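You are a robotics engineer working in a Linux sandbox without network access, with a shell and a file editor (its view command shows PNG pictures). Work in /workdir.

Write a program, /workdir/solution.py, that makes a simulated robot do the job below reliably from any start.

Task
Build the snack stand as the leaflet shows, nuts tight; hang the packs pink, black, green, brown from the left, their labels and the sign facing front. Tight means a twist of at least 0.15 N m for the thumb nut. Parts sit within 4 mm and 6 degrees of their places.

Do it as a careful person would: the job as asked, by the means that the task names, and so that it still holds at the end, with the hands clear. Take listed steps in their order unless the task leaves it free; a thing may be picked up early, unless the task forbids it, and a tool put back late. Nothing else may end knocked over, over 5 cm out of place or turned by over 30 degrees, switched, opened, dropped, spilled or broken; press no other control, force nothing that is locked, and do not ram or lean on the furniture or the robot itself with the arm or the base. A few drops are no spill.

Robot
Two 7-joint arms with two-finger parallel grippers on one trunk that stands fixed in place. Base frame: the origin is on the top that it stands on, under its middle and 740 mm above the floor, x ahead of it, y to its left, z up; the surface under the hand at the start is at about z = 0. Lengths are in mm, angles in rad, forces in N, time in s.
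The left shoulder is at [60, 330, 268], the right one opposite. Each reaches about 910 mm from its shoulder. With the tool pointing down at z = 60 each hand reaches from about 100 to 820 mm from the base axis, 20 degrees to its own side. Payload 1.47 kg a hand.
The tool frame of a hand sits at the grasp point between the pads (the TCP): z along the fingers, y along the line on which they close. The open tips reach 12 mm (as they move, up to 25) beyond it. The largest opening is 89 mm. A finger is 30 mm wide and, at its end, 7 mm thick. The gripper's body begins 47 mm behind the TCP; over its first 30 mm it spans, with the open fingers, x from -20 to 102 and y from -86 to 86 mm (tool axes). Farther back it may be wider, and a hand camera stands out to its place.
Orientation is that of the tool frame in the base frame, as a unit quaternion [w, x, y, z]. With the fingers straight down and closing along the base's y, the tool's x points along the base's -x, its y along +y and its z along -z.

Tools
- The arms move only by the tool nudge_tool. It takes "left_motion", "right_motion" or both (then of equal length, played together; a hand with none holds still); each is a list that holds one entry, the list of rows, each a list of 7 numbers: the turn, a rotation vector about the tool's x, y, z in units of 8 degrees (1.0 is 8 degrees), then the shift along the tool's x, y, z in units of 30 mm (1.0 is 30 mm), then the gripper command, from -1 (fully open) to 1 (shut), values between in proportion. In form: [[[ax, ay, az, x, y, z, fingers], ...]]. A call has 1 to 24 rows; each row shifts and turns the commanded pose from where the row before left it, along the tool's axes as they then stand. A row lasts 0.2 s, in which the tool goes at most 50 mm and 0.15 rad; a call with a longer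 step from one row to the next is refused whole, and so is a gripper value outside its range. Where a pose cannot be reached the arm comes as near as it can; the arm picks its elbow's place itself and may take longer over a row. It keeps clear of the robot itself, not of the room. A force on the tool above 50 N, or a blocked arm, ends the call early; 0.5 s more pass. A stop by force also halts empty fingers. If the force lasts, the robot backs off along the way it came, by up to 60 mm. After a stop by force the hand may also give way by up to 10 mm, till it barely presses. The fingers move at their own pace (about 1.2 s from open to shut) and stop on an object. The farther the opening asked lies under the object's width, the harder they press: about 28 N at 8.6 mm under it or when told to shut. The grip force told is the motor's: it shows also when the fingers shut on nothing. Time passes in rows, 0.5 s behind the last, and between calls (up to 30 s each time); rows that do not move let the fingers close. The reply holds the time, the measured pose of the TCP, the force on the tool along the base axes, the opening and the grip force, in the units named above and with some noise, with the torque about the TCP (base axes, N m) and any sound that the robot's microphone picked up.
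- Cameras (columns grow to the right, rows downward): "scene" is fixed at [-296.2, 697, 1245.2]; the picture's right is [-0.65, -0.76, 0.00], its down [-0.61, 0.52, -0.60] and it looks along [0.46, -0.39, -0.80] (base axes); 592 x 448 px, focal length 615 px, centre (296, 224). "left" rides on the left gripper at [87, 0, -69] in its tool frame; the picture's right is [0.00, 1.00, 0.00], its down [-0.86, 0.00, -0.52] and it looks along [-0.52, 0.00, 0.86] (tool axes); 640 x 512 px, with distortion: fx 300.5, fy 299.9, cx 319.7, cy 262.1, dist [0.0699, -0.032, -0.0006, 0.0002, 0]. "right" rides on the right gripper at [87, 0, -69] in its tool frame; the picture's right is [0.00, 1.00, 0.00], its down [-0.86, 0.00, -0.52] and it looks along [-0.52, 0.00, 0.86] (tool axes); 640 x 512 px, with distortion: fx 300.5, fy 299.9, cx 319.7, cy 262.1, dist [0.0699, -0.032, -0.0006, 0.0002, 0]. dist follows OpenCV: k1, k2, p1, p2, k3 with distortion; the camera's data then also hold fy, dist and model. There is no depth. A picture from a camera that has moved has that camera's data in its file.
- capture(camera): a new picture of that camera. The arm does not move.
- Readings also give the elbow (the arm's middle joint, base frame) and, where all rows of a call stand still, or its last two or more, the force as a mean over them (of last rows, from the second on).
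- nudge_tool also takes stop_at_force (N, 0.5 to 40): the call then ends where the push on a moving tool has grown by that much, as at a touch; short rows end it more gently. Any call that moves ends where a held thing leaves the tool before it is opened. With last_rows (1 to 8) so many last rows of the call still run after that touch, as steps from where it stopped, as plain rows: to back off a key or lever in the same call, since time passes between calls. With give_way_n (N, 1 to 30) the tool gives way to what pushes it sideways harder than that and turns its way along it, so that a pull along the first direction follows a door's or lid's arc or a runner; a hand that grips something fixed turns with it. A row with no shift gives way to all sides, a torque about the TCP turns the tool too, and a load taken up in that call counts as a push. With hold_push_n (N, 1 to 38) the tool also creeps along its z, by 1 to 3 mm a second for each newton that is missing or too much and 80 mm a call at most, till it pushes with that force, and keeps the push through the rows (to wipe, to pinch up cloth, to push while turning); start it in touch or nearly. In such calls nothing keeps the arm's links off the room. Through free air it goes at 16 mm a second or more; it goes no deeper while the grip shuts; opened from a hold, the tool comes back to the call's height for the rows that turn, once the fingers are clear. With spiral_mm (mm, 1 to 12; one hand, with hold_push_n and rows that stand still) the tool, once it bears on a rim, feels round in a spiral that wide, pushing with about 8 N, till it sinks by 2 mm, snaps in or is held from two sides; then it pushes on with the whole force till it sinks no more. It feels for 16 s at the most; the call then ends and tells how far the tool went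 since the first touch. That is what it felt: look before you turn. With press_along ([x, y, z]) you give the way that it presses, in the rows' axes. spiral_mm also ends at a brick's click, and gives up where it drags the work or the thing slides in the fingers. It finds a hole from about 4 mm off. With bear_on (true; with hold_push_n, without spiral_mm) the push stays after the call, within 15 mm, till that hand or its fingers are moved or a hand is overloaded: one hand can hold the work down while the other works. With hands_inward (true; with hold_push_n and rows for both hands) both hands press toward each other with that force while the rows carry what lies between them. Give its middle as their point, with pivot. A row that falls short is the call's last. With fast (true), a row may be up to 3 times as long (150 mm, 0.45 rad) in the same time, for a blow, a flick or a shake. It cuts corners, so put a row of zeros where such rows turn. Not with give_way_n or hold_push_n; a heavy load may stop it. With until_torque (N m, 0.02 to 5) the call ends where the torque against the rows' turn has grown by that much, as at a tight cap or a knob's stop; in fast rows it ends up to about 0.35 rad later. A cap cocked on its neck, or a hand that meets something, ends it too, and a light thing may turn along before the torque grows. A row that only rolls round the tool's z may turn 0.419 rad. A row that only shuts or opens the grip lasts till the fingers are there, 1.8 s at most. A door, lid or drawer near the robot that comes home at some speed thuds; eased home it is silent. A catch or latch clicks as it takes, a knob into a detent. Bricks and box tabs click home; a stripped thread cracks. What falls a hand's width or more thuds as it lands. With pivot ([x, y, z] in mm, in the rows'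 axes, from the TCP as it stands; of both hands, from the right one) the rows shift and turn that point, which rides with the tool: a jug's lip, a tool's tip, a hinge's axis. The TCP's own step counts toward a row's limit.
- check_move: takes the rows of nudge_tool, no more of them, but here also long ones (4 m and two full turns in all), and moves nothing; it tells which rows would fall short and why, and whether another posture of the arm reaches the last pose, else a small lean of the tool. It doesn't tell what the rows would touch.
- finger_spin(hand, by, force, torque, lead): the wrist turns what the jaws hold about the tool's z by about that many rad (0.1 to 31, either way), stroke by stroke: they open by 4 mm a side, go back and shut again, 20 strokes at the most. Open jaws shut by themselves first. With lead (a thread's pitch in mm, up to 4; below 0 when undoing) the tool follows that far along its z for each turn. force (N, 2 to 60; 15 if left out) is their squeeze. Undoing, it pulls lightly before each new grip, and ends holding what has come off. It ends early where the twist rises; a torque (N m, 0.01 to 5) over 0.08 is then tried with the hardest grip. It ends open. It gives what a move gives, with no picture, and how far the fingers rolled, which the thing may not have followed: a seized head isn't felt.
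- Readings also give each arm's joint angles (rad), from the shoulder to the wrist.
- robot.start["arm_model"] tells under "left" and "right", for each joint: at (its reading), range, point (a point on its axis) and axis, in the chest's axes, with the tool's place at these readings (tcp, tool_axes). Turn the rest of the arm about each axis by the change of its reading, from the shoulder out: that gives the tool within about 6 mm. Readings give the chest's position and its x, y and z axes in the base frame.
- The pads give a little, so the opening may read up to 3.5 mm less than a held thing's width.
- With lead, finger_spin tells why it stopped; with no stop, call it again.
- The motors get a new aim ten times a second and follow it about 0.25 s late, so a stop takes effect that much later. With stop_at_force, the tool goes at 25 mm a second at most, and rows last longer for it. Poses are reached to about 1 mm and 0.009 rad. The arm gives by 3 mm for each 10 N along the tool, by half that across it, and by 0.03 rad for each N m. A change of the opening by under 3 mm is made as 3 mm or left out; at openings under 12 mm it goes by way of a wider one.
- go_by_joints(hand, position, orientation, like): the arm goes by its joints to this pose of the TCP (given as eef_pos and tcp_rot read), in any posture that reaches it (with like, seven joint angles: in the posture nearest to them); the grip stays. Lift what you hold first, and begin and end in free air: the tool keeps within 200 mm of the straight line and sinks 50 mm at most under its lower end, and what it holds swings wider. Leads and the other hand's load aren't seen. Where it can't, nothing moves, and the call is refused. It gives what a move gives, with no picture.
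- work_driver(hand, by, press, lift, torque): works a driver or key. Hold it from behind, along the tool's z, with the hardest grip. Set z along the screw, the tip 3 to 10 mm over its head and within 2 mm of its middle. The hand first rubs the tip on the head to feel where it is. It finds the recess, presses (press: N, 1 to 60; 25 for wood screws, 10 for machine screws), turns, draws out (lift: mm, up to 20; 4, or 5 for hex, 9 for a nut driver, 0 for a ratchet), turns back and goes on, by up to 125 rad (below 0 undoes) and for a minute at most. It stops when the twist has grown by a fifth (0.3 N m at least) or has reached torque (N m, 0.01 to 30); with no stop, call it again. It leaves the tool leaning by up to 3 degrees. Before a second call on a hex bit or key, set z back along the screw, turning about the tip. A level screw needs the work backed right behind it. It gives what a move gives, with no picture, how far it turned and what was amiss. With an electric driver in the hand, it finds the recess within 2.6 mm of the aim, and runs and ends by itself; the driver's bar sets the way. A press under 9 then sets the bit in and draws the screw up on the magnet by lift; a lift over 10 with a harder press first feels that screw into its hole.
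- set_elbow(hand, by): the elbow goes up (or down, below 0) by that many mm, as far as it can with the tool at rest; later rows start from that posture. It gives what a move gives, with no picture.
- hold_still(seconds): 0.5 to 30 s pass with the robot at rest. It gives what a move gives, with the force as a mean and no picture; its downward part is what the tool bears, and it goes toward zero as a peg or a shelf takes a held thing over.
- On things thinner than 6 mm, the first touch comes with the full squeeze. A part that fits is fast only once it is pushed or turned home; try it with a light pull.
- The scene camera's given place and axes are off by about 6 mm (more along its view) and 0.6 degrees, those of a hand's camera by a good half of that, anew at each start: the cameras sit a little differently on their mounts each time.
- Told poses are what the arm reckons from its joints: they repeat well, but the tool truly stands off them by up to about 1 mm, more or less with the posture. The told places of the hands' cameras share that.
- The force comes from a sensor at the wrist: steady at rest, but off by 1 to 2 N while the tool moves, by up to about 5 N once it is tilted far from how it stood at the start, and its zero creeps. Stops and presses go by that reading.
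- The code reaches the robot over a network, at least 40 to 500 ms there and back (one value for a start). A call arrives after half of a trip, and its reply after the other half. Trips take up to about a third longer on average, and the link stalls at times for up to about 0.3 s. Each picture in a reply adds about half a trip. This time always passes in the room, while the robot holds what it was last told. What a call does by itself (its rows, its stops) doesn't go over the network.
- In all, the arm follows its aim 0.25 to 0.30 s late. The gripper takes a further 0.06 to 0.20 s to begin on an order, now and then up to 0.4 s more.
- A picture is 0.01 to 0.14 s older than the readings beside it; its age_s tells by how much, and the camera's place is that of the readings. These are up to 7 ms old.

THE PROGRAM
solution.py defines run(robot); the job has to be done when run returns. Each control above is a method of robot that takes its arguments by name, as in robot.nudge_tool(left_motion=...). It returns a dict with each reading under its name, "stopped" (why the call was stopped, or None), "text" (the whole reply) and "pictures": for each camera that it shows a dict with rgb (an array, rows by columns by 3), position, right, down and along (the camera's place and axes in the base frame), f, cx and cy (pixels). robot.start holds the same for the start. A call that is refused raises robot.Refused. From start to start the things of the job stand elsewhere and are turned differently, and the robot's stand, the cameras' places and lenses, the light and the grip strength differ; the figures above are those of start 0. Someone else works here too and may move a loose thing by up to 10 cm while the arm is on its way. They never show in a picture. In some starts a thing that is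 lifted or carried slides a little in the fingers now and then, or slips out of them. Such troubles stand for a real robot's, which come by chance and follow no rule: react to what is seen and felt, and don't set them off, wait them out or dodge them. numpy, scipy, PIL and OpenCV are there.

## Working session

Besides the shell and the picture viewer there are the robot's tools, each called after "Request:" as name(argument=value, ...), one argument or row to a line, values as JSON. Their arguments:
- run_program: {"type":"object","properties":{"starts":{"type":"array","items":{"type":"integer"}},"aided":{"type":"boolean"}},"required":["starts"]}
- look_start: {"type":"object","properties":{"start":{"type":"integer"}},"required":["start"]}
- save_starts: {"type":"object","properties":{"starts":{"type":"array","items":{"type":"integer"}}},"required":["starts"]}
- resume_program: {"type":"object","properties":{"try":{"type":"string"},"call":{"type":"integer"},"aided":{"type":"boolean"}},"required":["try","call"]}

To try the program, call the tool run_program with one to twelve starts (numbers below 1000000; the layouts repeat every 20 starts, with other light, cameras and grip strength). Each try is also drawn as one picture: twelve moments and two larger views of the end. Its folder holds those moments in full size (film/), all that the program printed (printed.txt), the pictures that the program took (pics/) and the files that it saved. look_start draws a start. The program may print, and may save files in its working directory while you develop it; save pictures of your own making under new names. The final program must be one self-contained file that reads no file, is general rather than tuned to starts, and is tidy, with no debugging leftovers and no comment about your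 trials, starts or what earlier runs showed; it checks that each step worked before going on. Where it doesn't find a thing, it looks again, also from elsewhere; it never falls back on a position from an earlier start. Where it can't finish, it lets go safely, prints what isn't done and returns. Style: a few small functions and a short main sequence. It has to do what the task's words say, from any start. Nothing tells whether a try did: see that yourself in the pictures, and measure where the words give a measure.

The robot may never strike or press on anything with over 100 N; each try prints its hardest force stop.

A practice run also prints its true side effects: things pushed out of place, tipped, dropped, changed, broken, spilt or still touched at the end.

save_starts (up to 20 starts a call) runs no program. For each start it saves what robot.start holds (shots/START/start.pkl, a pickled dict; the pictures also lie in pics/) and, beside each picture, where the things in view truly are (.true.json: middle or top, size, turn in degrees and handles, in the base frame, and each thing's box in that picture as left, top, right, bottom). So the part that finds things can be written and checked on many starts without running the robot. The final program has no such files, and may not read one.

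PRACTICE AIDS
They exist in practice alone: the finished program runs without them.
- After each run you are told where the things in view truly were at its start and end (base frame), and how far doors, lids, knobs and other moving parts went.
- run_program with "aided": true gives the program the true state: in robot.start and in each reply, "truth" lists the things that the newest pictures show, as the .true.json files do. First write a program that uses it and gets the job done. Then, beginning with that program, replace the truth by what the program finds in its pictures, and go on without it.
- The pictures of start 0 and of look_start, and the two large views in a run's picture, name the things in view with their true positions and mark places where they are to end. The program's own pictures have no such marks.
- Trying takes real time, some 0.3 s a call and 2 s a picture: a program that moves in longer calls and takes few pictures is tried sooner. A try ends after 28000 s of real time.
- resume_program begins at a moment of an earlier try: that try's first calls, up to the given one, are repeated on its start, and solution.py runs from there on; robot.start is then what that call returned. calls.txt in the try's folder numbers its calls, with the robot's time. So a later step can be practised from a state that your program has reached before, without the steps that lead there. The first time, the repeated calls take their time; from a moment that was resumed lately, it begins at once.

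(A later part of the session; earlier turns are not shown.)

```bash
cd /workdir && cat src/d_arm.py src/e_fit.py src/f_parts.py
```

```text
# ---------------------------------------------------------------- moving the arms

class Failed(Exception):
    """A step did not work out."""


class Arm:
    """One arm with its gripper and its camera."""

    def __init__(self, robot, side, reading, room):
        self.robot, self.side, self.reading, self.room = robot, side, reading, room
        self.chain = Chain(reading["arm_model"][side], frame(np.array(reading["chest axes"]).T, reading["chest position"]))
        self.aim, self.asked = self.pose, self.width
        self.mount, self.other, self.narrowest = MOUNT, None, -np.inf

    @property
    def pose(self):
        w, x, y, z = self.reading[self.side + "_tcp_rot"]
        return frame(Rotation.from_quat([x, y, z, w]).as_matrix(), self.reading[self.side + "_eef_pos"])

    @property
    def here(self):
        """The pose as measured in place and as asked in turn: the wrist's small error of turn outlasts straight moves."""
        return frame(self.aim[:3, :3], self.pose[:3, 3])

    @property
    def joints(self):
        return np.array(self.reading[self.side + "_joint angles"])

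    @property
    def width(self):
        return self.reading[self.side + "_grip_width"]

    @property
    def force(self):
        return np.array(self.reading[self.side + "_ft_force"])

    @property
    def torque(self):
        return np.array(self.reading[self.side + "_wrist_torque"])

    def call(self, control, **arguments):
        """Runs a control of the robot and tells why it stopped, if it did."""
        self.reading.update(getattr(self.robot, control)(**arguments))
        return self.reading["stopped"]

    def feel(self):
        """Notices when the hand has lost what it held."""
        if self.width < self.narrowest:
            self.narrowest = -np.inf
            for thing in (thing for thing in self.room if self in thing.grips):
                thing.rest = thing.pose
                del thing.grips[self]
            raise Failed(f"it slipped from the {self.side} hand")

    def capture(self):
        screens = [(thing, thing.pose, thing.solids) for thing in self.room if thing.pose is not None and thing.shape[0][0]]
        screens.append((None, self.other.pose, finger_solids(self.other.width)))
        data = self.robot.capture(camera=self.side)["pictures"][self.side]
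        return Picture(data, self.pose[:3, 3], self.width, self.mount, screens)

    def move(self, pose, step=30.0, **options):
        return move({self: pose}, step, **options)

    def grip(self, opening):
        """Sets the opening of the empty hand."""
        before = self.asked
        play({self: [(self.aim, opening)]})
        if self.width > opening + 5:
            play({self: [(self.aim, before)]})
            raise Failed(f"something is between the {self.side} fingers")

    def balls(self):
        """The hand and what it holds, in the tool frame."""
        return np.vstack([placed(thing.grips[self], thing.balls()) for thing in self.room if self in thing.grips]
                         + [hand_balls(self.width)])

    def gaps(self, joints):
        """The clearance of each posture to the room, the other arm and the arm's own column and shoulder."""
        balls = self.chain.balls(joints, self.balls())
        other = self.other.chain.balls(self.other.joints[None], self.other.balls())[0]
        other = other[(other[:, 3] > 5) | (np.arange(len(other)) % 5 == 0)]
        housing = norm(balls[:, WRIST:, :3] - balls[:, :1, :3]) - balls[:, WRIST:, 3] - balls[:, :1, 3] - 16
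        return np.min([clearance(self.room, balls[:, 1:]).min(1), housing.min(1), apart(balls[:, WRIST:], self.chain.column),
                       apart(balls, np.vstack([other + (0, 0, 0, 15), self.other.chain.column]))], 0)

    def choices(self, pose, then=(), least_slack=0.04):
        """Postures for the pose, best first, from which the straight moves to the next poses work too."""
        start = joints = self.chain.postures(pose)
        if not len(start):
            return start
        good, slack = self.gaps(start) > 3, self.chain.slack(start)
        for before, after in zip((pose, *then), then):
            for point in between(before, after, stages(before, after, 30.0)):
                joints, reached = self.chain.solve(point, joints)
                slack, good = np.minimum(slack, self.chain.slack(joints)), good & reached
            good &= clearance(self.room, self.chain.balls(joints, np.zeros((0, 4)))[:, 1:]).min(1) > 3
        cost = (np.abs(start[:, 2]) + 0.3 * np.abs(start[:, 4]) + 0.25 * np.abs(start - self.joints).sum(1)
                + 8 * np.maximum(0, 0.3 - slack))
        order = np.argsort(cost)
        return start[order[(good & (slack > least_slack))[order]]]

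    def is_clear(self, start, end, margin, upright):
        """Whether the straight way in joint space is free, and keeps the tool's lean where that is asked."""
        way = np.linspace(start, end, int(np.abs(end - start).max() / 0.05) + 3)
        tools = self.chain.forward(way)[0]
        leans = np.degrees(np.arccos(np.clip(-tools[:, 2, 2], -1, 1)))
        if upright and leans.max() > leans[[0, -1]].max() + 20:
            return False
        from_ends = np.minimum(norm(tools[:, :3, 3] - tools[0, :3, 3]), norm(tools[:, :3, 3] - tools[-1, :3, 3]))
        needed = np.minimum(margin, self.gaps(way[[0, -1]]).min() - 1.5 + 0.15 * from_ends)
        return all((self.gaps(way[k::4]) >= needed[k::4]).all() for k in (2, 0, 1, 3) if k < len(way))

    def raised(self, joints):
        """Some free postures like this one with the hand higher."""
        pose, found = self.chain.forward(joints[None])[0][0], []
        for height in range(60, 301, 60):
            (joints,), (reached,) = self.chain.solve(shift(z=height) @ pose, [joints])
            if not reached or self.chain.slack(joints) < 0.02:
                break
            found += [joints] if self.gaps(joints[None])[0] > 5 else []
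        return found

    def route(self, goal, margin, upright):
        """Postures that lead to the goal through free air, or None. Ways are grown from both ends till two of them meet."""
        def clear(start, end):
            return self.is_clear(start, end, margin, upright)

        outward = [[self.joints]] + [[self.joints, up] for up in self.raised(self.joints) if clear(self.joints, up)]
        inward = [[goal]] + [[up, goal] for up in self.raised(goal) if clear(up, goal)]
        for i, j in sorted(np.ndindex(len(outward), len(inward)), key=sum):
            if clear(outward[i][-1], inward[j][0]):
                return outward[i][1:] + inward[j]
        dice = np.random.default_rng(0)
        for spread in np.linspace(0.2, 1, 200):
            first, last = (ways[dice.integers(len(ways))] for ways in (outward, inward))
            via = first[-1] + dice.uniform() * (last[0] - first[-1])
            pose = frame(at=dice.normal(0, 110 * spread, 3)) @ self.chain.forward(via[None])[0][0]
            (via,), (reached,) = self.chain.solve(pose, [via + dice.normal(0, 0.4 * spread, 7)])
            if reached and self.chain.slack(via) > 0.1 and self.gaps(via[None])[0] > margin:
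                there, onward = clear(first[-1], via), clear(via, last[0])
                if there and onward:
                    return first[1:] + [via] + last
                outward += [first + [via]] * there
                inward += [[via] + last] * onward
        return None

    def swing(self, goal, pose=None):
        """Goes to a posture by the joints, in legs short enough for the robot to accept them."""
        start = self.joints
        tools, span = self.chain.forward(np.linspace(start, goal, 9))[0], np.abs(goal - start).max()
        bulge = tools[:, :3, 3] - np.linspace(tools[0, :3, 3], tools[-1, :3, 3], 9)
        if pose is None and span < 0.03:
            return
        if norm(bulge).max() < 130 and tools[:, 2, 3].min() > tools[[0, -1], 2, 3].min() - 30:
            end = tools[-1] if pose is None else pose
            x, y, z, w = map(float, Rotation.from_matrix(end[:3, :3]).as_quat())
            try:
                stopped = self.call("go_by_joints", hand=self.side, position=end[:3, 3].tolist(),
                                    orientation=[w, x, y, z], like=goal.tolist())
            except self.robot.Refused:
                if span < 0.25:
                    raise
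            else:
                self.aim = self.pose if stopped else end
                if stopped:
                    raise Failed(stopped)
                return self.feel()
        self.swing((start + goal) / 2)
        self.swing(goal, pose)

    def travel(self, pose, then=(), upright=False):
        """Goes to the pose through free air, in a posture that suits the moves after it. Tells whether it could."""
        for goal in self.choices(pose, then)[:5]:
            legs = self.route(goal, 15.0, upright)
            if legs:
                try:
                    for leg in legs[:-1]:
                        self.swing(leg)
                    self.swing(goal, pose)
                    return True
                except self.robot.Refused:
                    continue
        return False


def nearest_on(way, pose):
    """The pose on a way of straight pieces that is nearest to this one."""
    found = []
    for start, end in zip(way, way[1:]):
        piece, got = (np.r_[other[:3, 3] - start[:3, 3], untwist(inv(start) @ other)[3:]] for other in (end, pose))
        piece *= np.clip(piece @ got / max(piece @ piece, 1e-6), 0 if found else -20, 1)
        found.append((norm(got - piece), frame(at=piece[:3]) @ start @ twist(np.r_[0, 0, 0, piece[3:]])))
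    return min(found, key=lambda entry: entry[0])[1]


def play(motions, **options):
    """Plays each arm's (pose, opening) steps as rows, together. Tells why they stopped, where the options ask for a stop."""
    leader = next(iter(motions))
    for first in range(0, len(motions[leader]), 24):
        ways, rows = {}, {}
        for arm, steps in motions.items():
            poses, openings = zip(*steps[first:first + 24])
            ways[arm], arm.asked = (arm.aim, *poses), openings[-1]
            changes = np.array([untwist(inv(before) @ after) for before, after in zip(ways[arm], poses)])
            fingers = 1 - np.array(openings) / 44.5
            rows[arm.side + "_motion"] = [np.c_[changes[:, 3:] / 8, changes[:, :3] / 30, fingers].tolist()]
        stopped = leader.call("nudge_tool", **rows, **options)
        for arm, way in ways.items():
            arm.aim = nearest_on(way, arm.pose) if stopped else way[-1]
            off = untwist(inv(arm.aim) @ arm.pose)
            if norm(off[:3]) > 2.5 + 0.5 * norm(arm.force) or norm(off[3:]) > 1.5 + 3 * norm(arm.torque):
                note("re-based", off)
                arm.aim = arm.pose
        for arm in ways:
            arm.feel()
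        if stopped and not options:
            raise Failed(stopped)
        if stopped:
            return stopped
    return None


def move(goals, step=30.0, **options):
    """Moves hands straight to their goals, together."""
    count = max(stages(arm.aim, goal, step) for arm, goal in goals.items())
    return play({arm: [(pose, arm.asked) for pose in between(arm.aim, goal, count)] for arm, goal in goals.items()}, **options)


def viewing(target, distance, yaw, lean=0.0, above=15.0):
    """The tool pose whose camera sees the target clear of the fingers, along a ray that leans so far from the plumb."""
    pose = pointing((0, 0, 0), yaw, 31.1 - above - lean)
    ray = flat((0, 0, 0), yaw)[:3, :3] @ (np.sin(np.radians(lean)), 0, -np.cos(np.radians(lean)))
    return frame(pose[:3, :3], np.asarray(target) - distance * ray - apply(pose, MOUNT[:3, 3]))


# ---------------------------------------------------------------- finding things in pictures

PAINTS = {  # the tint that falls at its outline; its ranges of red / green, blue / green and brightness (the table: 1)
    "red": ((2, -4, 2), (2.3, 30), (0.5, 2.2), (0.15, 1.2)),
    "pink": ((2.5, -5, 2.5), (1.9, 3.3), (1.05, 1.6), (0.35, 1.1)),
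    "green": ((-2, 4, -3), (0.2, 0.7), (0.1, 0.6), (0.25, 1.0)),
    "brown": ((0, -1.5, -2.5), (1.35, 1.85), (0.45, 0.75), (0.25, 0.56)),
    "black": ((-1.5, -1.5, -1.5), (0.85, 1.3), (0.72, 1.2), (0.0, 0.33)),
    "dark": ((-1.5, -1.5, -1.5), (0.85, 1.25), (0.75, 1.2), (0.0, 0.6)),
    "teak": ((4, -1, -3), (1.33, 1.7), (0.52, 0.82), (0.5, 1.2)),
    "pine": ((3, 0, -3), (1.12, 1.32), (0.55, 0.85), (0.6, 1.8)),
    "orange": ((3, -1, -4), (1.45, 2.0), (0.1, 0.52), (0.45, 1.4)),
    "white": ((0, 0, 3), (0.9, 1.1), (0.88, 1.1), (1.28, 3.0)),
    "light": ((1, 1, 1),),
    "any": (None,),
}
PACK_PAINTS = ("pink", "black", "green", "brown")
PAINTS.update({"lit " + paint: (*PAINTS[paint][:3], np.multiply(PAINTS[paint][3], 1.35)) for paint in PACK_PAINTS})


def mask_of(picture, paint):
    """Two layers: the pixels of that paint, and those that the fingers and the fitted parts leave free."""
    if paint not in picture.masks:
        smooth = cv2.GaussianBlur(picture.even, (0, 0), 0.8) + 0.01
        values = (smooth[..., 0] / smooth[..., 1], smooth[..., 2] / smooth[..., 1], smooth.mean(2))
        mask = np.all([(low < value) & (value < high) for value, (low, high) in zip(values, PAINTS[paint][1:])], 0)
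        free = cv2.copyMakeBorder(np.ones(np.subtract(mask.shape, 2), np.uint8), 1, 1, 1, 1, cv2.BORDER_CONSTANT)
        covers = [apply(picture.tool, solid.corners) for solid in finger_solids(picture.opening)[1:]]
        covers += [apply(pose, solid.corners) for thing, pose, solids in picture.screens if thing and thing.fitted
                   for solid in solids if apply(inv(picture.pose) @ pose, solid.corners)[:, 2].min() > 50]
        for corners in covers:
            hull = cv2.convexHull(picture.pixels(corners).round().astype(np.int32))
            cv2.fillConvexPoly(free, hull, 0)
            cv2.polylines(free, [hull], True, 0, 5)
        picture.masks[paint] = np.dstack([mask * free, free]).astype(np.float32)
    return picture.masks[paint]


TABLE = np.dstack(np.meshgrid(np.arange(60.0, 680, 2), np.arange(-700.0, 700, 2), indexing="ij"))


def blobs(pictures, paint, heights, lengths, share=0.52):
    """Poses on the table, y along the length, where that share of the pictures has a patch of the paint at such a height.

    Small things may touch each other, so their overlong patches give several poses."""
    plan, small = np.zeros(TABLE.shape[:2], np.uint8), lengths[0] < 40
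    for height in heights:
        points = np.dstack([TABLE, np.full(TABLE.shape[:2], height)])
        votes = sum((sample(mask_of(picture, paint), picture.pixels(points)) for picture in pictures), 0 * TABLE)
        plan |= votes[..., 0] > np.maximum(share * votes[..., 1], 0.8)
    plan, found = cv2.morphologyEx(plan, cv2.MORPH_CLOSE, np.ones((3, 3) if small else (9, 9))), []
    for contour in cv2.findContours(plan, cv2.RETR_EXTERNAL, cv2.CHAIN_APPROX_NONE)[0]:
        (x, y), size, angle = cv2.minAreaRect(TABLE[contour[:, 0, 1], contour[:, 0, 0]].astype(np.float32))
        if lengths[0] < max(size) < lengths[1] * (2.5 if small else 1):
            middle, more = flat((x, y, 0), (angle + 90 * (size[0] > size[1]) + 90) % 180 - 90), int(max(size) / lengths[1])
            found += [middle @ shift(y=k * (max(size) / 2 - 12) / max(more, 1)) for k in range(-more, more + 1)]
    return found


def visible_outline(thing, pose, picture, spacing):
    """For each paint of the thing, the points of its outline (own frame) that show, and their normals in the picture."""
    eye = apply(inv(pose), picture.pose[:3, 3])
    spacing *= max(min(norm(solid.corners - eye).min() for solid in thing.solids), 80) / picture.focal[0]
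    for paint, solids in (entry for entry in thing.shape if entry[0]):
        points, outward = (np.vstack(column) for column in zip(*(solid.outline(eye, spacing) for solid in solids)))
        beside, far = points + outward * norm(points - eye)[:, None] / picture.focal[0], norm(points - eye)
        world, pixels = apply(pose, beside), picture.pixels(apply(pose, points))
        rays = unit(world - picture.pose[:3, 3])
        shows = (rays @ picture.pose[:3, 2] > 0.58) & (np.abs(pixels - (320, 256)) < (312, 248)).all(1)
        for solid in thing.solids:
            shows &= solid.entry(eye, beside) > (1e6 if solid in solids else 1 - 2.5 / far)
        for owner, place, screens in picture.screens if shows.any() else ():
            back = inv(place)
            start = apply(back, picture.pose[:3, 3])
            for solid in () if owner and owner.name == thing.name else screens:
                way = place[:3, :3] @ (solid.middle - start)
                if (rays @ way).max() ** 2 > way @ way - solid.radius ** 2:
                    shows &= solid.entry(start, apply(back, world)) > 1 - 2 / far
        if shows.any():
            along = unit(picture.pixels(apply(pose, points + np.cross(outward, unit(points - eye)))) - pixels)
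            across = picture.pixels(world) - pixels
            yield paint, points[shows], unit(across - along * (across * along).sum(1, keepdims=True))[shows]


def fit(thing, prior, pictures, slack, about=np.eye(4), reaches=(6, 4, 2.5, 2), spacing=3.0):
    """The pose near the prior whose outline matches the pictures, and the share of the outline that is then found.

    slack tells how far the prior may be off (mm, degrees), along and about the axes of a frame on the thing."""
    def changed(six):
        return prior @ about @ twist(six) @ inv(about)

    change, score = np.zeros(7), 0.0
    firmness = np.diag(1 / np.r_[slack, 0.3] ** 2)
    for reach in reaches:
        pose, slopes, gaps, weights = changed(change), [], [], []
        nearby = [changed(change + 0.05 * step) for step in np.eye(7)[:6]]
        for picture in pictures:
            for paint, points, normals in visible_outline(thing, pose, picture, spacing):
                pixels = picture.pixels(apply(pose, points))
                offsets, steps = find_edges(picture.even, pixels, normals, reach, PAINTS[paint][0])
                moved = picture.pixels([apply(other, points) for other in nearby])
                slopes.append(np.c_[((moved - pixels) * normals).sum(2).T / 0.05, np.ones(len(points))])
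                gaps.append(offsets + slopes[-1][:, :6] @ change[:6])
                weights.append(np.clip((steps - 0.15) / 0.6, 0, 1))
        if sum(map(len, gaps)) < 8:
            return prior, 0.0
        slopes, gaps, weights = np.vstack(slopes), np.concatenate(gaps), np.concatenate(weights)
        for scale in np.array([1, 0.6, 0.4, 0.3, 0.3]) * reach:
            trust = weights / (1 + ((gaps - slopes @ change) / scale) ** 2) ** 2
            change = np.linalg.solve((slopes.T * trust) @ slopes + firmness, slopes.T @ (trust * gaps))
        score = (weights * np.exp(-0.5 * (gaps - slopes @ change) ** 2)).sum() / (len(gaps) + 8)
    return changed(change), score


def best_fit(thing, guesses, pictures, slack, about=np.eye(4)):
    """The best of the fits that begin at the guesses."""
    rough = [fit(thing, guess, pictures, slack, about, (10, 6, 3), 6.0) for guess in guesses]
    fine = [fit(thing, pose, pictures, slack, about) for pose, _ in sorted(rough, key=lambda found: -found[1])[:4]]
    return max(fine + [(np.eye(4), 0.0)], key=lambda found: found[1])


# ---------------------------------------------------------------- the parts (x to the back, y to the left, z up)

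SOCKETS = [shift(22.5, y, 36) for y in (190, -190)]
HOLES = [shift(0, y, 0) for y in (190, -190)]
NOTCHES = [shift(0, y, 2.7) for y in (129, 43, -43, -129)]
SLOT = shift(20.55, 0, 8)
POST_STANDS = [shift(0, y, 4) for y in (32, -32)]

SOCKET = [("any", [disc(0, 0, 0, 13)]), ("dark", [disc(0, 0, 0.1, 8.1)])]
BASE = [("teak", [box(-55, 55, -215, 215, 0, 22)]), ("dark", mirrored(disc(22.5, 190, 36, 8.1)))]
BOARD = [("pine", [box(-246, 21, -65, 65, 0, 4), box(-21, 21, -65, 65, 4, 30), box(-67, -61, -60, 60, 4, 30),
                   box(-142, -136, -60, 60, 4, 30)])]
STUD = joined(rod((0, 0, 172), (0, 0, 190.5), 3), disc(0, 0, 193, 2.1))
POST = [("any", [rod((0, 0, 0), (0, 0, 172), 8), STUD]), ("any", [disc(0, 0, 172.1, 8)])]
RAIL_BLOCKS = [box(-2.9, 2.9, -34, 34, 0, 28)] + mirrored(
    box(-2.9, 2.9, 52, 120, 0, 28), box(-2.9, 2.9, 138, 170, 0, 28), box(-13.8, 13.8, 170, 205.8, 0, 8),
    box(15.4, 25.7, 148, 166, 0, 30), box(2.9, 15.4, 148, 166, 0, 8))
RAIL = [("white", [box(-2.9, 2.9, -170, 170, 0, 22), *RAIL_BLOCKS]), ("light", [lid(block) for block in RAIL_BLOCKS]),
        ("dark", mirrored(disc(0, 190, 8.1, 3.4)))]
SIGN = [("orange", [box(-2, 2, -161, 161, 0, 90)])]
NUT = [("dark", [rod((0, 0, 0), (0, 0, 12), 12.8)]), ("black", [disc(0, 0, 12.1, 3), disc(0, 0, -0.1, 3)])]
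OVERTURNED = shift(z=12) @ turn(X, 180)
CHEEK = joined(box(3.7, 7.3, -8.3, 8.3, 3, 19.3), box(5.6, 7.3, -8.3, 8.3, 0, 19.3))
PRONG = [rod((-7.3, 0, 7.9), (-41, 0, 7.9), 1.4, 10), rod((-41, 0, 7.9), (-50, 0, 14.2), 1.4, 10)]
HOOK = [("red", [box(-7.3, 7.3, -8.3, 8.3, 19.3, 30.6)] + mirrored(CHEEK, flip=(-1, 1, 1))), ("any", PRONG)]
POUCH = shift(z=-95)
LEAFLET = [("white", [box(0, 3, -210, 210, 0, 297)])]
WALLS = [(None, [box(-200, 900, -900, 900, -100, 0), box(680, 900, -900, 900, 0, 1200), box(430, 900, -900, 900, 730, 1200),
                 box(-65, 60, -55, 55, 0, 130), box(-60, 40, -35, 35, 0, 800), box(-80, 160, -70, 70, 760, 1100)])]


def pack_shape(paint):
    """A pack, from the middle of the hole in its header."""
    return [(paint, [box(-1.5, 1.5, -37.7, 37.7, -21, 11.5)]), ("any", [rod((-0.1, 0, 0), (0.1, 0, 0), 6.7)]),
            (None, [joined(box(-1, 1, -37, 37, -133, -23), box(-17, 17, -30, 30, -125, -60))])]
```

```bash
cd /workdir && cat src/g_find.py src/h_hands.py; cat exp.py; cat tmp/exp_plain.py; cat build.py
```

```text
# ---------------------------------------------------------------- finding the parts

LEVEL = (15, 15, 0.03, 0.01, 0.01, 5)
AROUND = (-90, 90, 0, 180, -135, 135, -45, 45)
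ANY_OPENING = np.vstack([hand_balls(opening) for opening in (0, 30, 60, 89)])
BOTH_WAYS = (np.eye(4), turn(Z, 180))
HOOK_LIES = [turn(Z, yaw) @ shift(z=height) @ lie @ shift(z=-15.3) for yaw in range(0, 360, 30) for lie, height in (
    (np.eye(4), 15.3), (turn(X, 90), 8.3), (turn(X, -90), 8.3), (turn(Y, 90), 7.3), (turn(X, 180), 15.3))]
ON_RIM = shift(z=12.8) @ turn(Y, 90) @ shift(z=-6)
AT_EDGES = [flat((x, 58 * side, 0), -90 * side) @ ON_RIM for x in (0, 10, -10) for side in (1, -1)]
NUT_LIES = [lie @ turn(Z, spin) for lie in (np.eye(4), OVERTURNED, *AT_EDGES) for spin in range(0, 360, 20)]
OVERVIEWS = {"left": (((320, 170), 20), ((330, 280), 130), ((330, 290), -90)),
             "right": (((330, -60), 0), ((330, -280), -90), ((350, -220), 180))}


class Part(Thing):
    """A thing to look for: at which heights and how long its paint shows, and the ways in which it may lie there."""

    def __init__(self, name, shape, heights=(), lengths=(0, 0), ways=(), slack=LEVEL, grasps=()):
        super().__init__(name, shape)
        self.heights, self.lengths, self.ways, self.slack = heights, lengths, ways, slack
        self.grasps, self.origin, self.goal, self.misses, self.score = grasps, None, None, [], 0.0
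        corners = np.vstack([solid.corners for solid in shape[0][1]])
        self.core = (corners.min(0) + corners.max(0)) / 2

    @property
    def middle(self):
        return apply(self.pose, self.core)

    def spots(self, pictures, share=0.52):
        return blobs(pictures, self.shape[0][0], self.heights, self.lengths, share)

    def spot(self, pictures, least=0.48):
        """Takes its pose from the pictures, if they show it, and tells whether they do."""
        for share in (0.52, 0.3):
            guesses = [spot @ way for spot in self.spots(pictures, share) for way in self.ways]
            pose, score = best_fit(self, guesses, pictures, self.slack)
            note(self.name, "spot", len(guesses), pose, score)
            if score > least:
                rivals = [pose @ inv(self.ways[0]) @ way for way in self.ways[:2]]
                self.rest, _ = best_fit(self, rivals, pictures, self.slack)
                return True
        return False

    def check(self, pictures, slack, about=np.eye(4)):
        """Refines its pose from the pictures, which have to show it where it was."""
        pose, score = fit(self, self.rest, pictures, slack, about, (10, 6, 4, 2.5, 2))
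        note(self.name, "check", pose, score, untwist(inv(self.rest) @ pose))
        if score < 0.42:
            raise Failed(f"the {self.name} is not where it was")
        self.rest = pose


def wall_foot(picture):
    """The y, on the safe side, at which the table's tint gives way to that of the wall on the right."""
    ys = np.arange(-500.0, -800, -3)
    pixels = picture.pixels([[(x, y, 0) for y in ys] for x in range(300, 660, 5)])
    red, _, blue = sample(picture.even + 0.01, pixels).T
    warmth, free = red / blue, sample(mask_of(picture, "white"), pixels).T[1]
    votes = ((warmth[4:] - warmth[:-4] > 0.08) * free[4:] * free[:-4]).sum(1)
    return ys[2 + np.convolve(votes, np.ones(3), "same").argmax()] + 14 if votes.max() > 10 else -530.0


def look(arm, target, distance=230.0, lean=25.0, yaws=AROUND, count=2):
    """Pictures of the target from different sides; from farther off and lower down where the arm can't get so near."""
    taken = {}
    for (farther, lower_down), yaw in itertools.product(((0, 0), (60, 15)), yaws):
        pose = viewing(target, distance + farther, yaw, lean + lower_down)
        if len(taken) < count and all(abs(wrap(yaw - other)) > 80 for other in taken) \
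                and clearance(arm.room, placed(pose, ANY_OPENING)).min() > 8 and arm.travel(pose):
            taken[yaw] = arm.capture()
    return list(taken.values())


def park(*arms):
    """Takes arms out of the way. One that is hemmed in waits for the other."""
    def parked(arm):
        side = np.sign(arm.chain.points[0][1])
        pose = pointing((160, 330 * side, 600), -120 * side)
        return norm((arm.aim - pose)[:3, 3]) < 10 or arm.travel(pose)

    for arm in arms:
        if not (parked(arm) or arm.other.asked > 0 and parked(arm.other) and parked(arm)):
            raise Failed(f"the {arm.side} arm finds no free way back")


def overview(arm, turned=0.0):
    """Pictures of the arm's half of the table. The first ones also tell how the camera sits on the hand."""
    arm.grip(89)
    pictures = [picture for (x, y), yaw in OVERVIEWS[arm.side] for picture in look(
        arm, (x, y, 0), 470, 0, yaw + turned + np.array([0, 30, -30, 60, -60]), 1)]
    if arm.mount is MOUNT and len(pictures) > 1:
        arm.grip(14)
        arm.mount = calibrate([pictures[-1], arm.capture()], pictures)
        arm.grip(89)
    park(arm)
    return pictures


# ---------------------------------------------------------------- taking, carrying and letting go

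IN_HAND = np.array([1.5, 0.4, 1.5, 1.0, 3, 1.0])
SPARE = 10.0


def grasp_at(point, width, yaw=0.0, pitch=0.0):
    """The tool pose that has the middle of its fingertips at the point, when the jaws are that far apart."""
    return pointing(point, yaw, pitch) @ shift(z=-tip_reach(width))


def pinches(height, face, width, yaws, pitches, spared=()):
    """Ways to pinch a part about a height on its z, by a face (half width, half height): cost, width and the tool's pose."""
    patch = np.array(list(itertools.product(np.linspace(-face[0], face[0], 9), [0], np.linspace(-face[1], face[1], 9))))
    found = []
    for pitch, aside, depth in itertools.product(pitches, range(-12, 13, 3), np.arange(-4.5, 10, 1.5)):
        pad = pointing((0, 0, 0), 0, pitch) @ shift(aside, 0, depth)
        x, _, z = apply(inv(pad), patch).T
        share = np.mean((np.abs(x) < 14) & (z < 0))
        if share > 0.25 and all(abs(x) > 19 or z > 3 for x, _, z in (apply(inv(pad), (0, 0, up - height)) for up in spared)):
            tool = pad @ shift(z=-tip_reach(width))
            found += [(1 / share + abs(aside) / 10, width, flat(height * Z, yaw) @ tool) for yaw in yaws]
    return found


def leaning(tools):
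    """For each tool pose, a cost for its lean; infinite where that is too much."""
    lean = np.degrees(np.arccos(np.clip(-tools[:, 2, 2], -1, 1)))
    return np.where((lean < 57) & (np.abs(tools[:, 2, 1]) < 0.55), lean / 12, np.inf)


def crowding(arm, part, tools, widths):
    """For each tool pose at a part, a cost for its lean and the open hand's lack of room; infinite where it won't do."""
    others, costs = [thing for thing in arm.room if thing is not part and thing.name != "clutter"], leaning(tools)
    hands = {width: hand_balls(width + SPARE) for width in set(widths)}
    balls = np.array([placed(tool, hands[width]) for tool, width in zip(tools, widths)])
    costs[apart(balls, np.vstack([arm.chain.column, arm.other.chain.column])) < 4] = np.inf
    for height in (-0.5, 5, 12, 25, 45, 70):
        left = np.isfinite(costs)
        if left.any():
            gaps = clearance(others, balls[left] + (0, 0, height, 0)).min(1)
            costs[left] += np.where(gaps > 0.9, 0.1 * np.maximum(0, 5 - gaps) ** 2 * (height > 0), np.inf)
    return costs


def approach(pose):
    """The poses by which a hand comes to a grasp: high over it, just short of it, and there."""
    return shift(z=max(45, 98 - pose[2, 3])) @ pose, shift(z=25) @ pose, pose


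def plan_grasp(arm, part, goals, skew=0.0, rise=0.0, lead=np.eye(4), grasps=()):
    """A good grasp with which the arm can bring the part to one of the goals: the grasp, its width and that goal.

    With skew the hand comes turned by so many degrees, and the jaws set the part square.
    The part has to rise by so much as it is taken, and the lead, a pose in the goal's frame, has to be in reach too."""
    def reaches(tool, rise=0.0):
        key, (high, *rest) = tuple(np.round(tool[:3] / (0.1, 0.1, 0.1, 60)).flat), approach(tool)
        if key not in hopeless and not len(arm.choices(high, rest + [shift(z=rise) @ tool], 0.06)):
            hopeless.add(key)
        return key not in hopeless

    costs, widths, grasps = map(np.array, zip(*grasps or part.grasps))
    tools, hopeless = part.rest @ grasps @ turn(Z, skew), set()
    costs += sum(6 * (norm(((tools - missed) / (1, 1, 1, 30)).reshape(-1, 16)) < 1) for missed in part.misses)
    usable = np.isfinite(leaning(tools) + np.min([leaning(goal @ grasps) for goal in goals], 0))
    order = np.flatnonzero(usable)[np.argsort((costs + leaning(tools))[usable])]
    for batch in (order[first:first + 300] for first in range(0, len(order), 300)):
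        totals = costs[batch] + crowding(arm, part, tools[batch], widths[batch])
        for k in filter(lambda k: reaches(tools[k], rise), batch[np.argsort(totals)[:np.isfinite(totals).sum()]]):
            ends = crowding(arm, part, np.array(goals) @ grasps[k], [widths[k]] * len(goals))
            for j in np.argsort(ends, kind="stable")[:np.isfinite(ends).sum()]:
                if reaches(goals[j] @ grasps[k]) and reaches(goals[j] @ lead @ grasps[k]):
                    return grasps[k], widths[k], goals[j]
    return None


def take(part, grasps, width, opening, slack, later=()):
    """Grips the part with each of these hands at its grasp (in the part's frame), after a last look from above."""
    part.rest, seen = part.pose, {}
    for arm, grasp in grasps.items():
        arm.grip(opening)
        high, *rest = approach(part.rest @ grasp)
        if not arm.travel(high, rest + [part.rest @ change @ grasp for change in later]):
            part.misses.append(rest[-1])
            raise Failed(f"the {arm.side} hand can't reach the {part.name}")
    for arm, grasp in grasps.items():
        part.check([arm.capture()], slack, frame(part.rest[:3, :3].T, part.core))
        seen[arm] = approach(part.rest @ grasp)
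    if not any(move({arm: poses[k] for arm, poses in seen.items()}, step, stop_at_force=6) for k, step in ((1, 5), (2, 3))):
        play({arm: [(arm.aim, 0)] for arm in grasps})
        if all(-2 < arm.width - width < 2 for arm in grasps):
            part.origin = part.origin if part.grips else part.rest
            for arm, grasp in grasps.items():
                part.grips[arm], arm.narrowest = inv(grasp), width - 2
            return
        play({arm: [(arm.aim, opening)] for arm in grasps})
    part.misses += [poses[2] for poses in seen.values()]
    move({arm: poses[0] for arm, poses in seen.items()}, 12)
    raise Failed(f"the {part.name} was missed")


def carry(part, goal, step=20.0, **options):
    """Moves the hands that hold the part so that it goes straight to the goal."""
    start, part.fitted = part.pose, False
    count = max(stages(arm.aim, goal @ inv(start) @ arm.aim, step, step / 5) for arm in part.grips)
    return play({arm: [(pose @ inv(start) @ arm.aim, arm.asked) for pose in between(start, goal, count)]
                 for arm in part.grips}, **options)


def bring(part, goals, *then):
    """Takes a part in one hand through free air to the first of the goals that works; the moves after it are in its frame."""
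    (arm, grip), = part.grips.items()
    if not any(arm.travel(goal @ inv(grip), [goal @ change @ inv(grip) for change in then], upright=True) for goal in goals):
        raise Failed(f"there is no free way for the {part.name}")


def actual(part, arm=None):
    """Where a held part is, by the measured place of (one of) its hands."""
    arm = arm or next(iter(part.grips))
    return arm.here @ part.grips[arm]


def regard(arm, part, pictures=None):
    """Measures how the part sits in the hand, also where it has slid. Gives the pictures."""
    pictures, about, held = pictures or [arm.capture()], inv(part.grips[arm]), actual(part, arm)
    pose, score = fit(part, held, pictures, IN_HAND, about, (5, 3, 2, 2))
    note(part.name, "in hand", pose, score, untwist(inv(held @ about) @ pose @ about))
    if score < 0.7:
        slid = [held @ about @ twist((x, 0, z, 0, angle, 0)) @ inv(about)
                for x in (-5, 0, 5) for z in (-4, 0, 4, 8, 12) for angle in (-12, 0, 12)]
        near, fair = fit(part, held, pictures, 2 * IN_HAND, about)
        far, best = best_fit(part, slid, pictures, 2 * IN_HAND, about)
        note(part.name, "slid?", far, fair, best, untwist(inv(held @ about) @ far @ about))
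        if max(fair, best) > score + 0.15:
            pose = far if best > fair + 0.08 else near
    part.grips[arm] = inv(arm.here) @ pose
    return pictures


def regard_together(part):
    """Measures a long part in two hands; where these disagree, from the pose that suits both. Gives each hand's pictures."""
    held, views = actual(part), {arm: regard(arm, part) for arm in part.grips}
    if norm(np.subtract(*(actual(part, arm)[:3, 3] for arm in views))) > 7:
        pose, _ = best_fit(part, dither(held, 0, 8, 9), sum(views.values(), []), (2, 5, 0.5, 0.3, 2, 1))
        note(part.name, "together", pose, _)
        for arm, pictures in views.items():
            part.grips[arm] = inv(arm.here) @ pose
            regard(arm, part, pictures)
    return views


def lower(part, goal, force):
    """Lowers a held part to the goal, or till it bears with that force. Tells how far over the goal it then is."""
    end = shift(z=-0.55 * force) @ goal
    carry(part, end, np.clip(norm((end - part.pose)[:3, 3]) / 23, 1, 5), stop_at_force=force)
    return actual(part)[2, 3] - goal[2, 3]


def feel_height(part, rest):
    """Lowers a part onto something where it would have that pose at rest. The touch tells how deep it sits in the hand."""
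    (arm, _), = part.grips.items()
    error = lower(part, shift(z=-4) @ rest, 3) - 4
    note("felt", error)
    part.grips[arm] = inv(arm.here) @ shift(z=-error) @ actual(part)


def enter(part, goals, depth):
    """Tries one goal after the other, each that deep in an opening, till the part goes in. Gives the one that worked."""
    for goal in goals:
        carry(part, shift(z=max(depth + 2, (part.pose - goal)[2, 3])) @ goal)
        left = lower(part, goal, 3.5)
        note("enter", left)
        if left < depth / 2:
            return goal
        carry(part, shift(z=3) @ part.pose)
    raise Failed(f"the {part.name} doesn't go in")


def press_home(part, seat, force):
    left = lower(part, seat, force)
    note("home", left)
    if abs(left) > 4.5:
        raise Failed(f"the {part.name} doesn't go home")


def dither(goal, x, y, count=13):
    """Poses to try in turn: the goal, then others by steps of x and y along its axes."""
    steps = itertools.product(range(-4, 5) if x else [0], range(-4, 5) if y else [0])
    return [goal @ shift(i * x, j * y) for i, j in sorted(steps, key=norm)[:count]]


def let_go(part, opening, away=60.0):
    """Opens the hands that hold the part and raises them."""
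    hands, part.rest, part.grips = list(part.grips), actual(part), {}
    for arm in hands:
        arm.narrowest = -np.inf
    play({arm: [(arm.aim, opening)] for arm in hands})
    move({arm: shift(z=away) @ arm.aim for arm in hands}, 12)


def verify(part, seat, arms, slack, limits=(3, 3, 3, 6, 6, 6)):
    """Checks that pictures show the part at its seat, if need be from other sides. Seen near it, it counts as fitted."""
    for attempt in range(3):
        part.rest, part.fitted, yaws = seat, False, np.array(AROUND) + 30 * attempt
        pictures = look(arms[0], part.middle, 280, 45, yaws) if attempt else [arm.capture() for arm in arms]
        with contextlib.suppress(Failed):
            part.check(pictures, slack)
            part.fitted = True
            if (np.abs(untwist(inv(seat) @ part.rest)) < limits).all():
                return
    raise Failed(f"the {part.name} doesn't sit as it should")
import glob
def run(robot):
    try:
        name=min(glob.glob('/workdir/runs/042_*'),key=lambda r:abs(pickle.load(open(r+'/state_toppled.pkl','rb'))['reading']['t']-robot.start['t'])).split('/')[-1]
        order={'117':(3,1),'112':(1,0),'102':(2,),'106':(2,1)}[name[-3:]]
        job=restore(robot,name,'toppled')
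        for p in job.packs:
            if p.rest is None: p.rest=shift(z=58)@p.origin
        survey(job)
        for k in order:
            pack=job.packs[k]; log('-- pack',pack.name,show(pack.rest))
            for attempt in range(3):
                try:
                    if attempt: recover(job,pack,True)
                    for _ in range(2):
                        if (pack.origin if pack.grips else pack.rest)[2,2]<.7: stand_up(job,pack)
                    log('-- now',show(pack.rest),pack.score); break
                except Failed as e:
                    print(pack.name,e)
                    if 'no room' in str(e): break
        checkpoint(job,'end')
    except Exception as e:
        log(traceback.format_exc()); builtins.print('CRASH',repr(e)[:200])
_run=run
def run(robot):
    try: _run(robot)
    except Exception as e:
        log(traceback.format_exc()); builtins.print('CRASH',repr(e)[:200])
# build.py [dev]: solution.py from src (notes stripped); with dev: notes kept + logging wrappers
import glob,re,sys
dev=len(sys.argv)>1
s=''.join(open(f).read() for f in sorted(glob.glob('/workdir/src/[a-y]_*.py')))
if dev: s+='\n\n'+open('/workdir/src/zdev.py').read()+'\n'+open('/workdir/exp.py').read()
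else: s=re.sub(r'^ *note\(.*\)\n','',s,flags=re.M); assert 'note(' not in s
open('/workdir/solution.py','w').write(s); compile(s,'solution.py','exec'); print(len(s.split('\n')),'lines',len(s),'chars')
```

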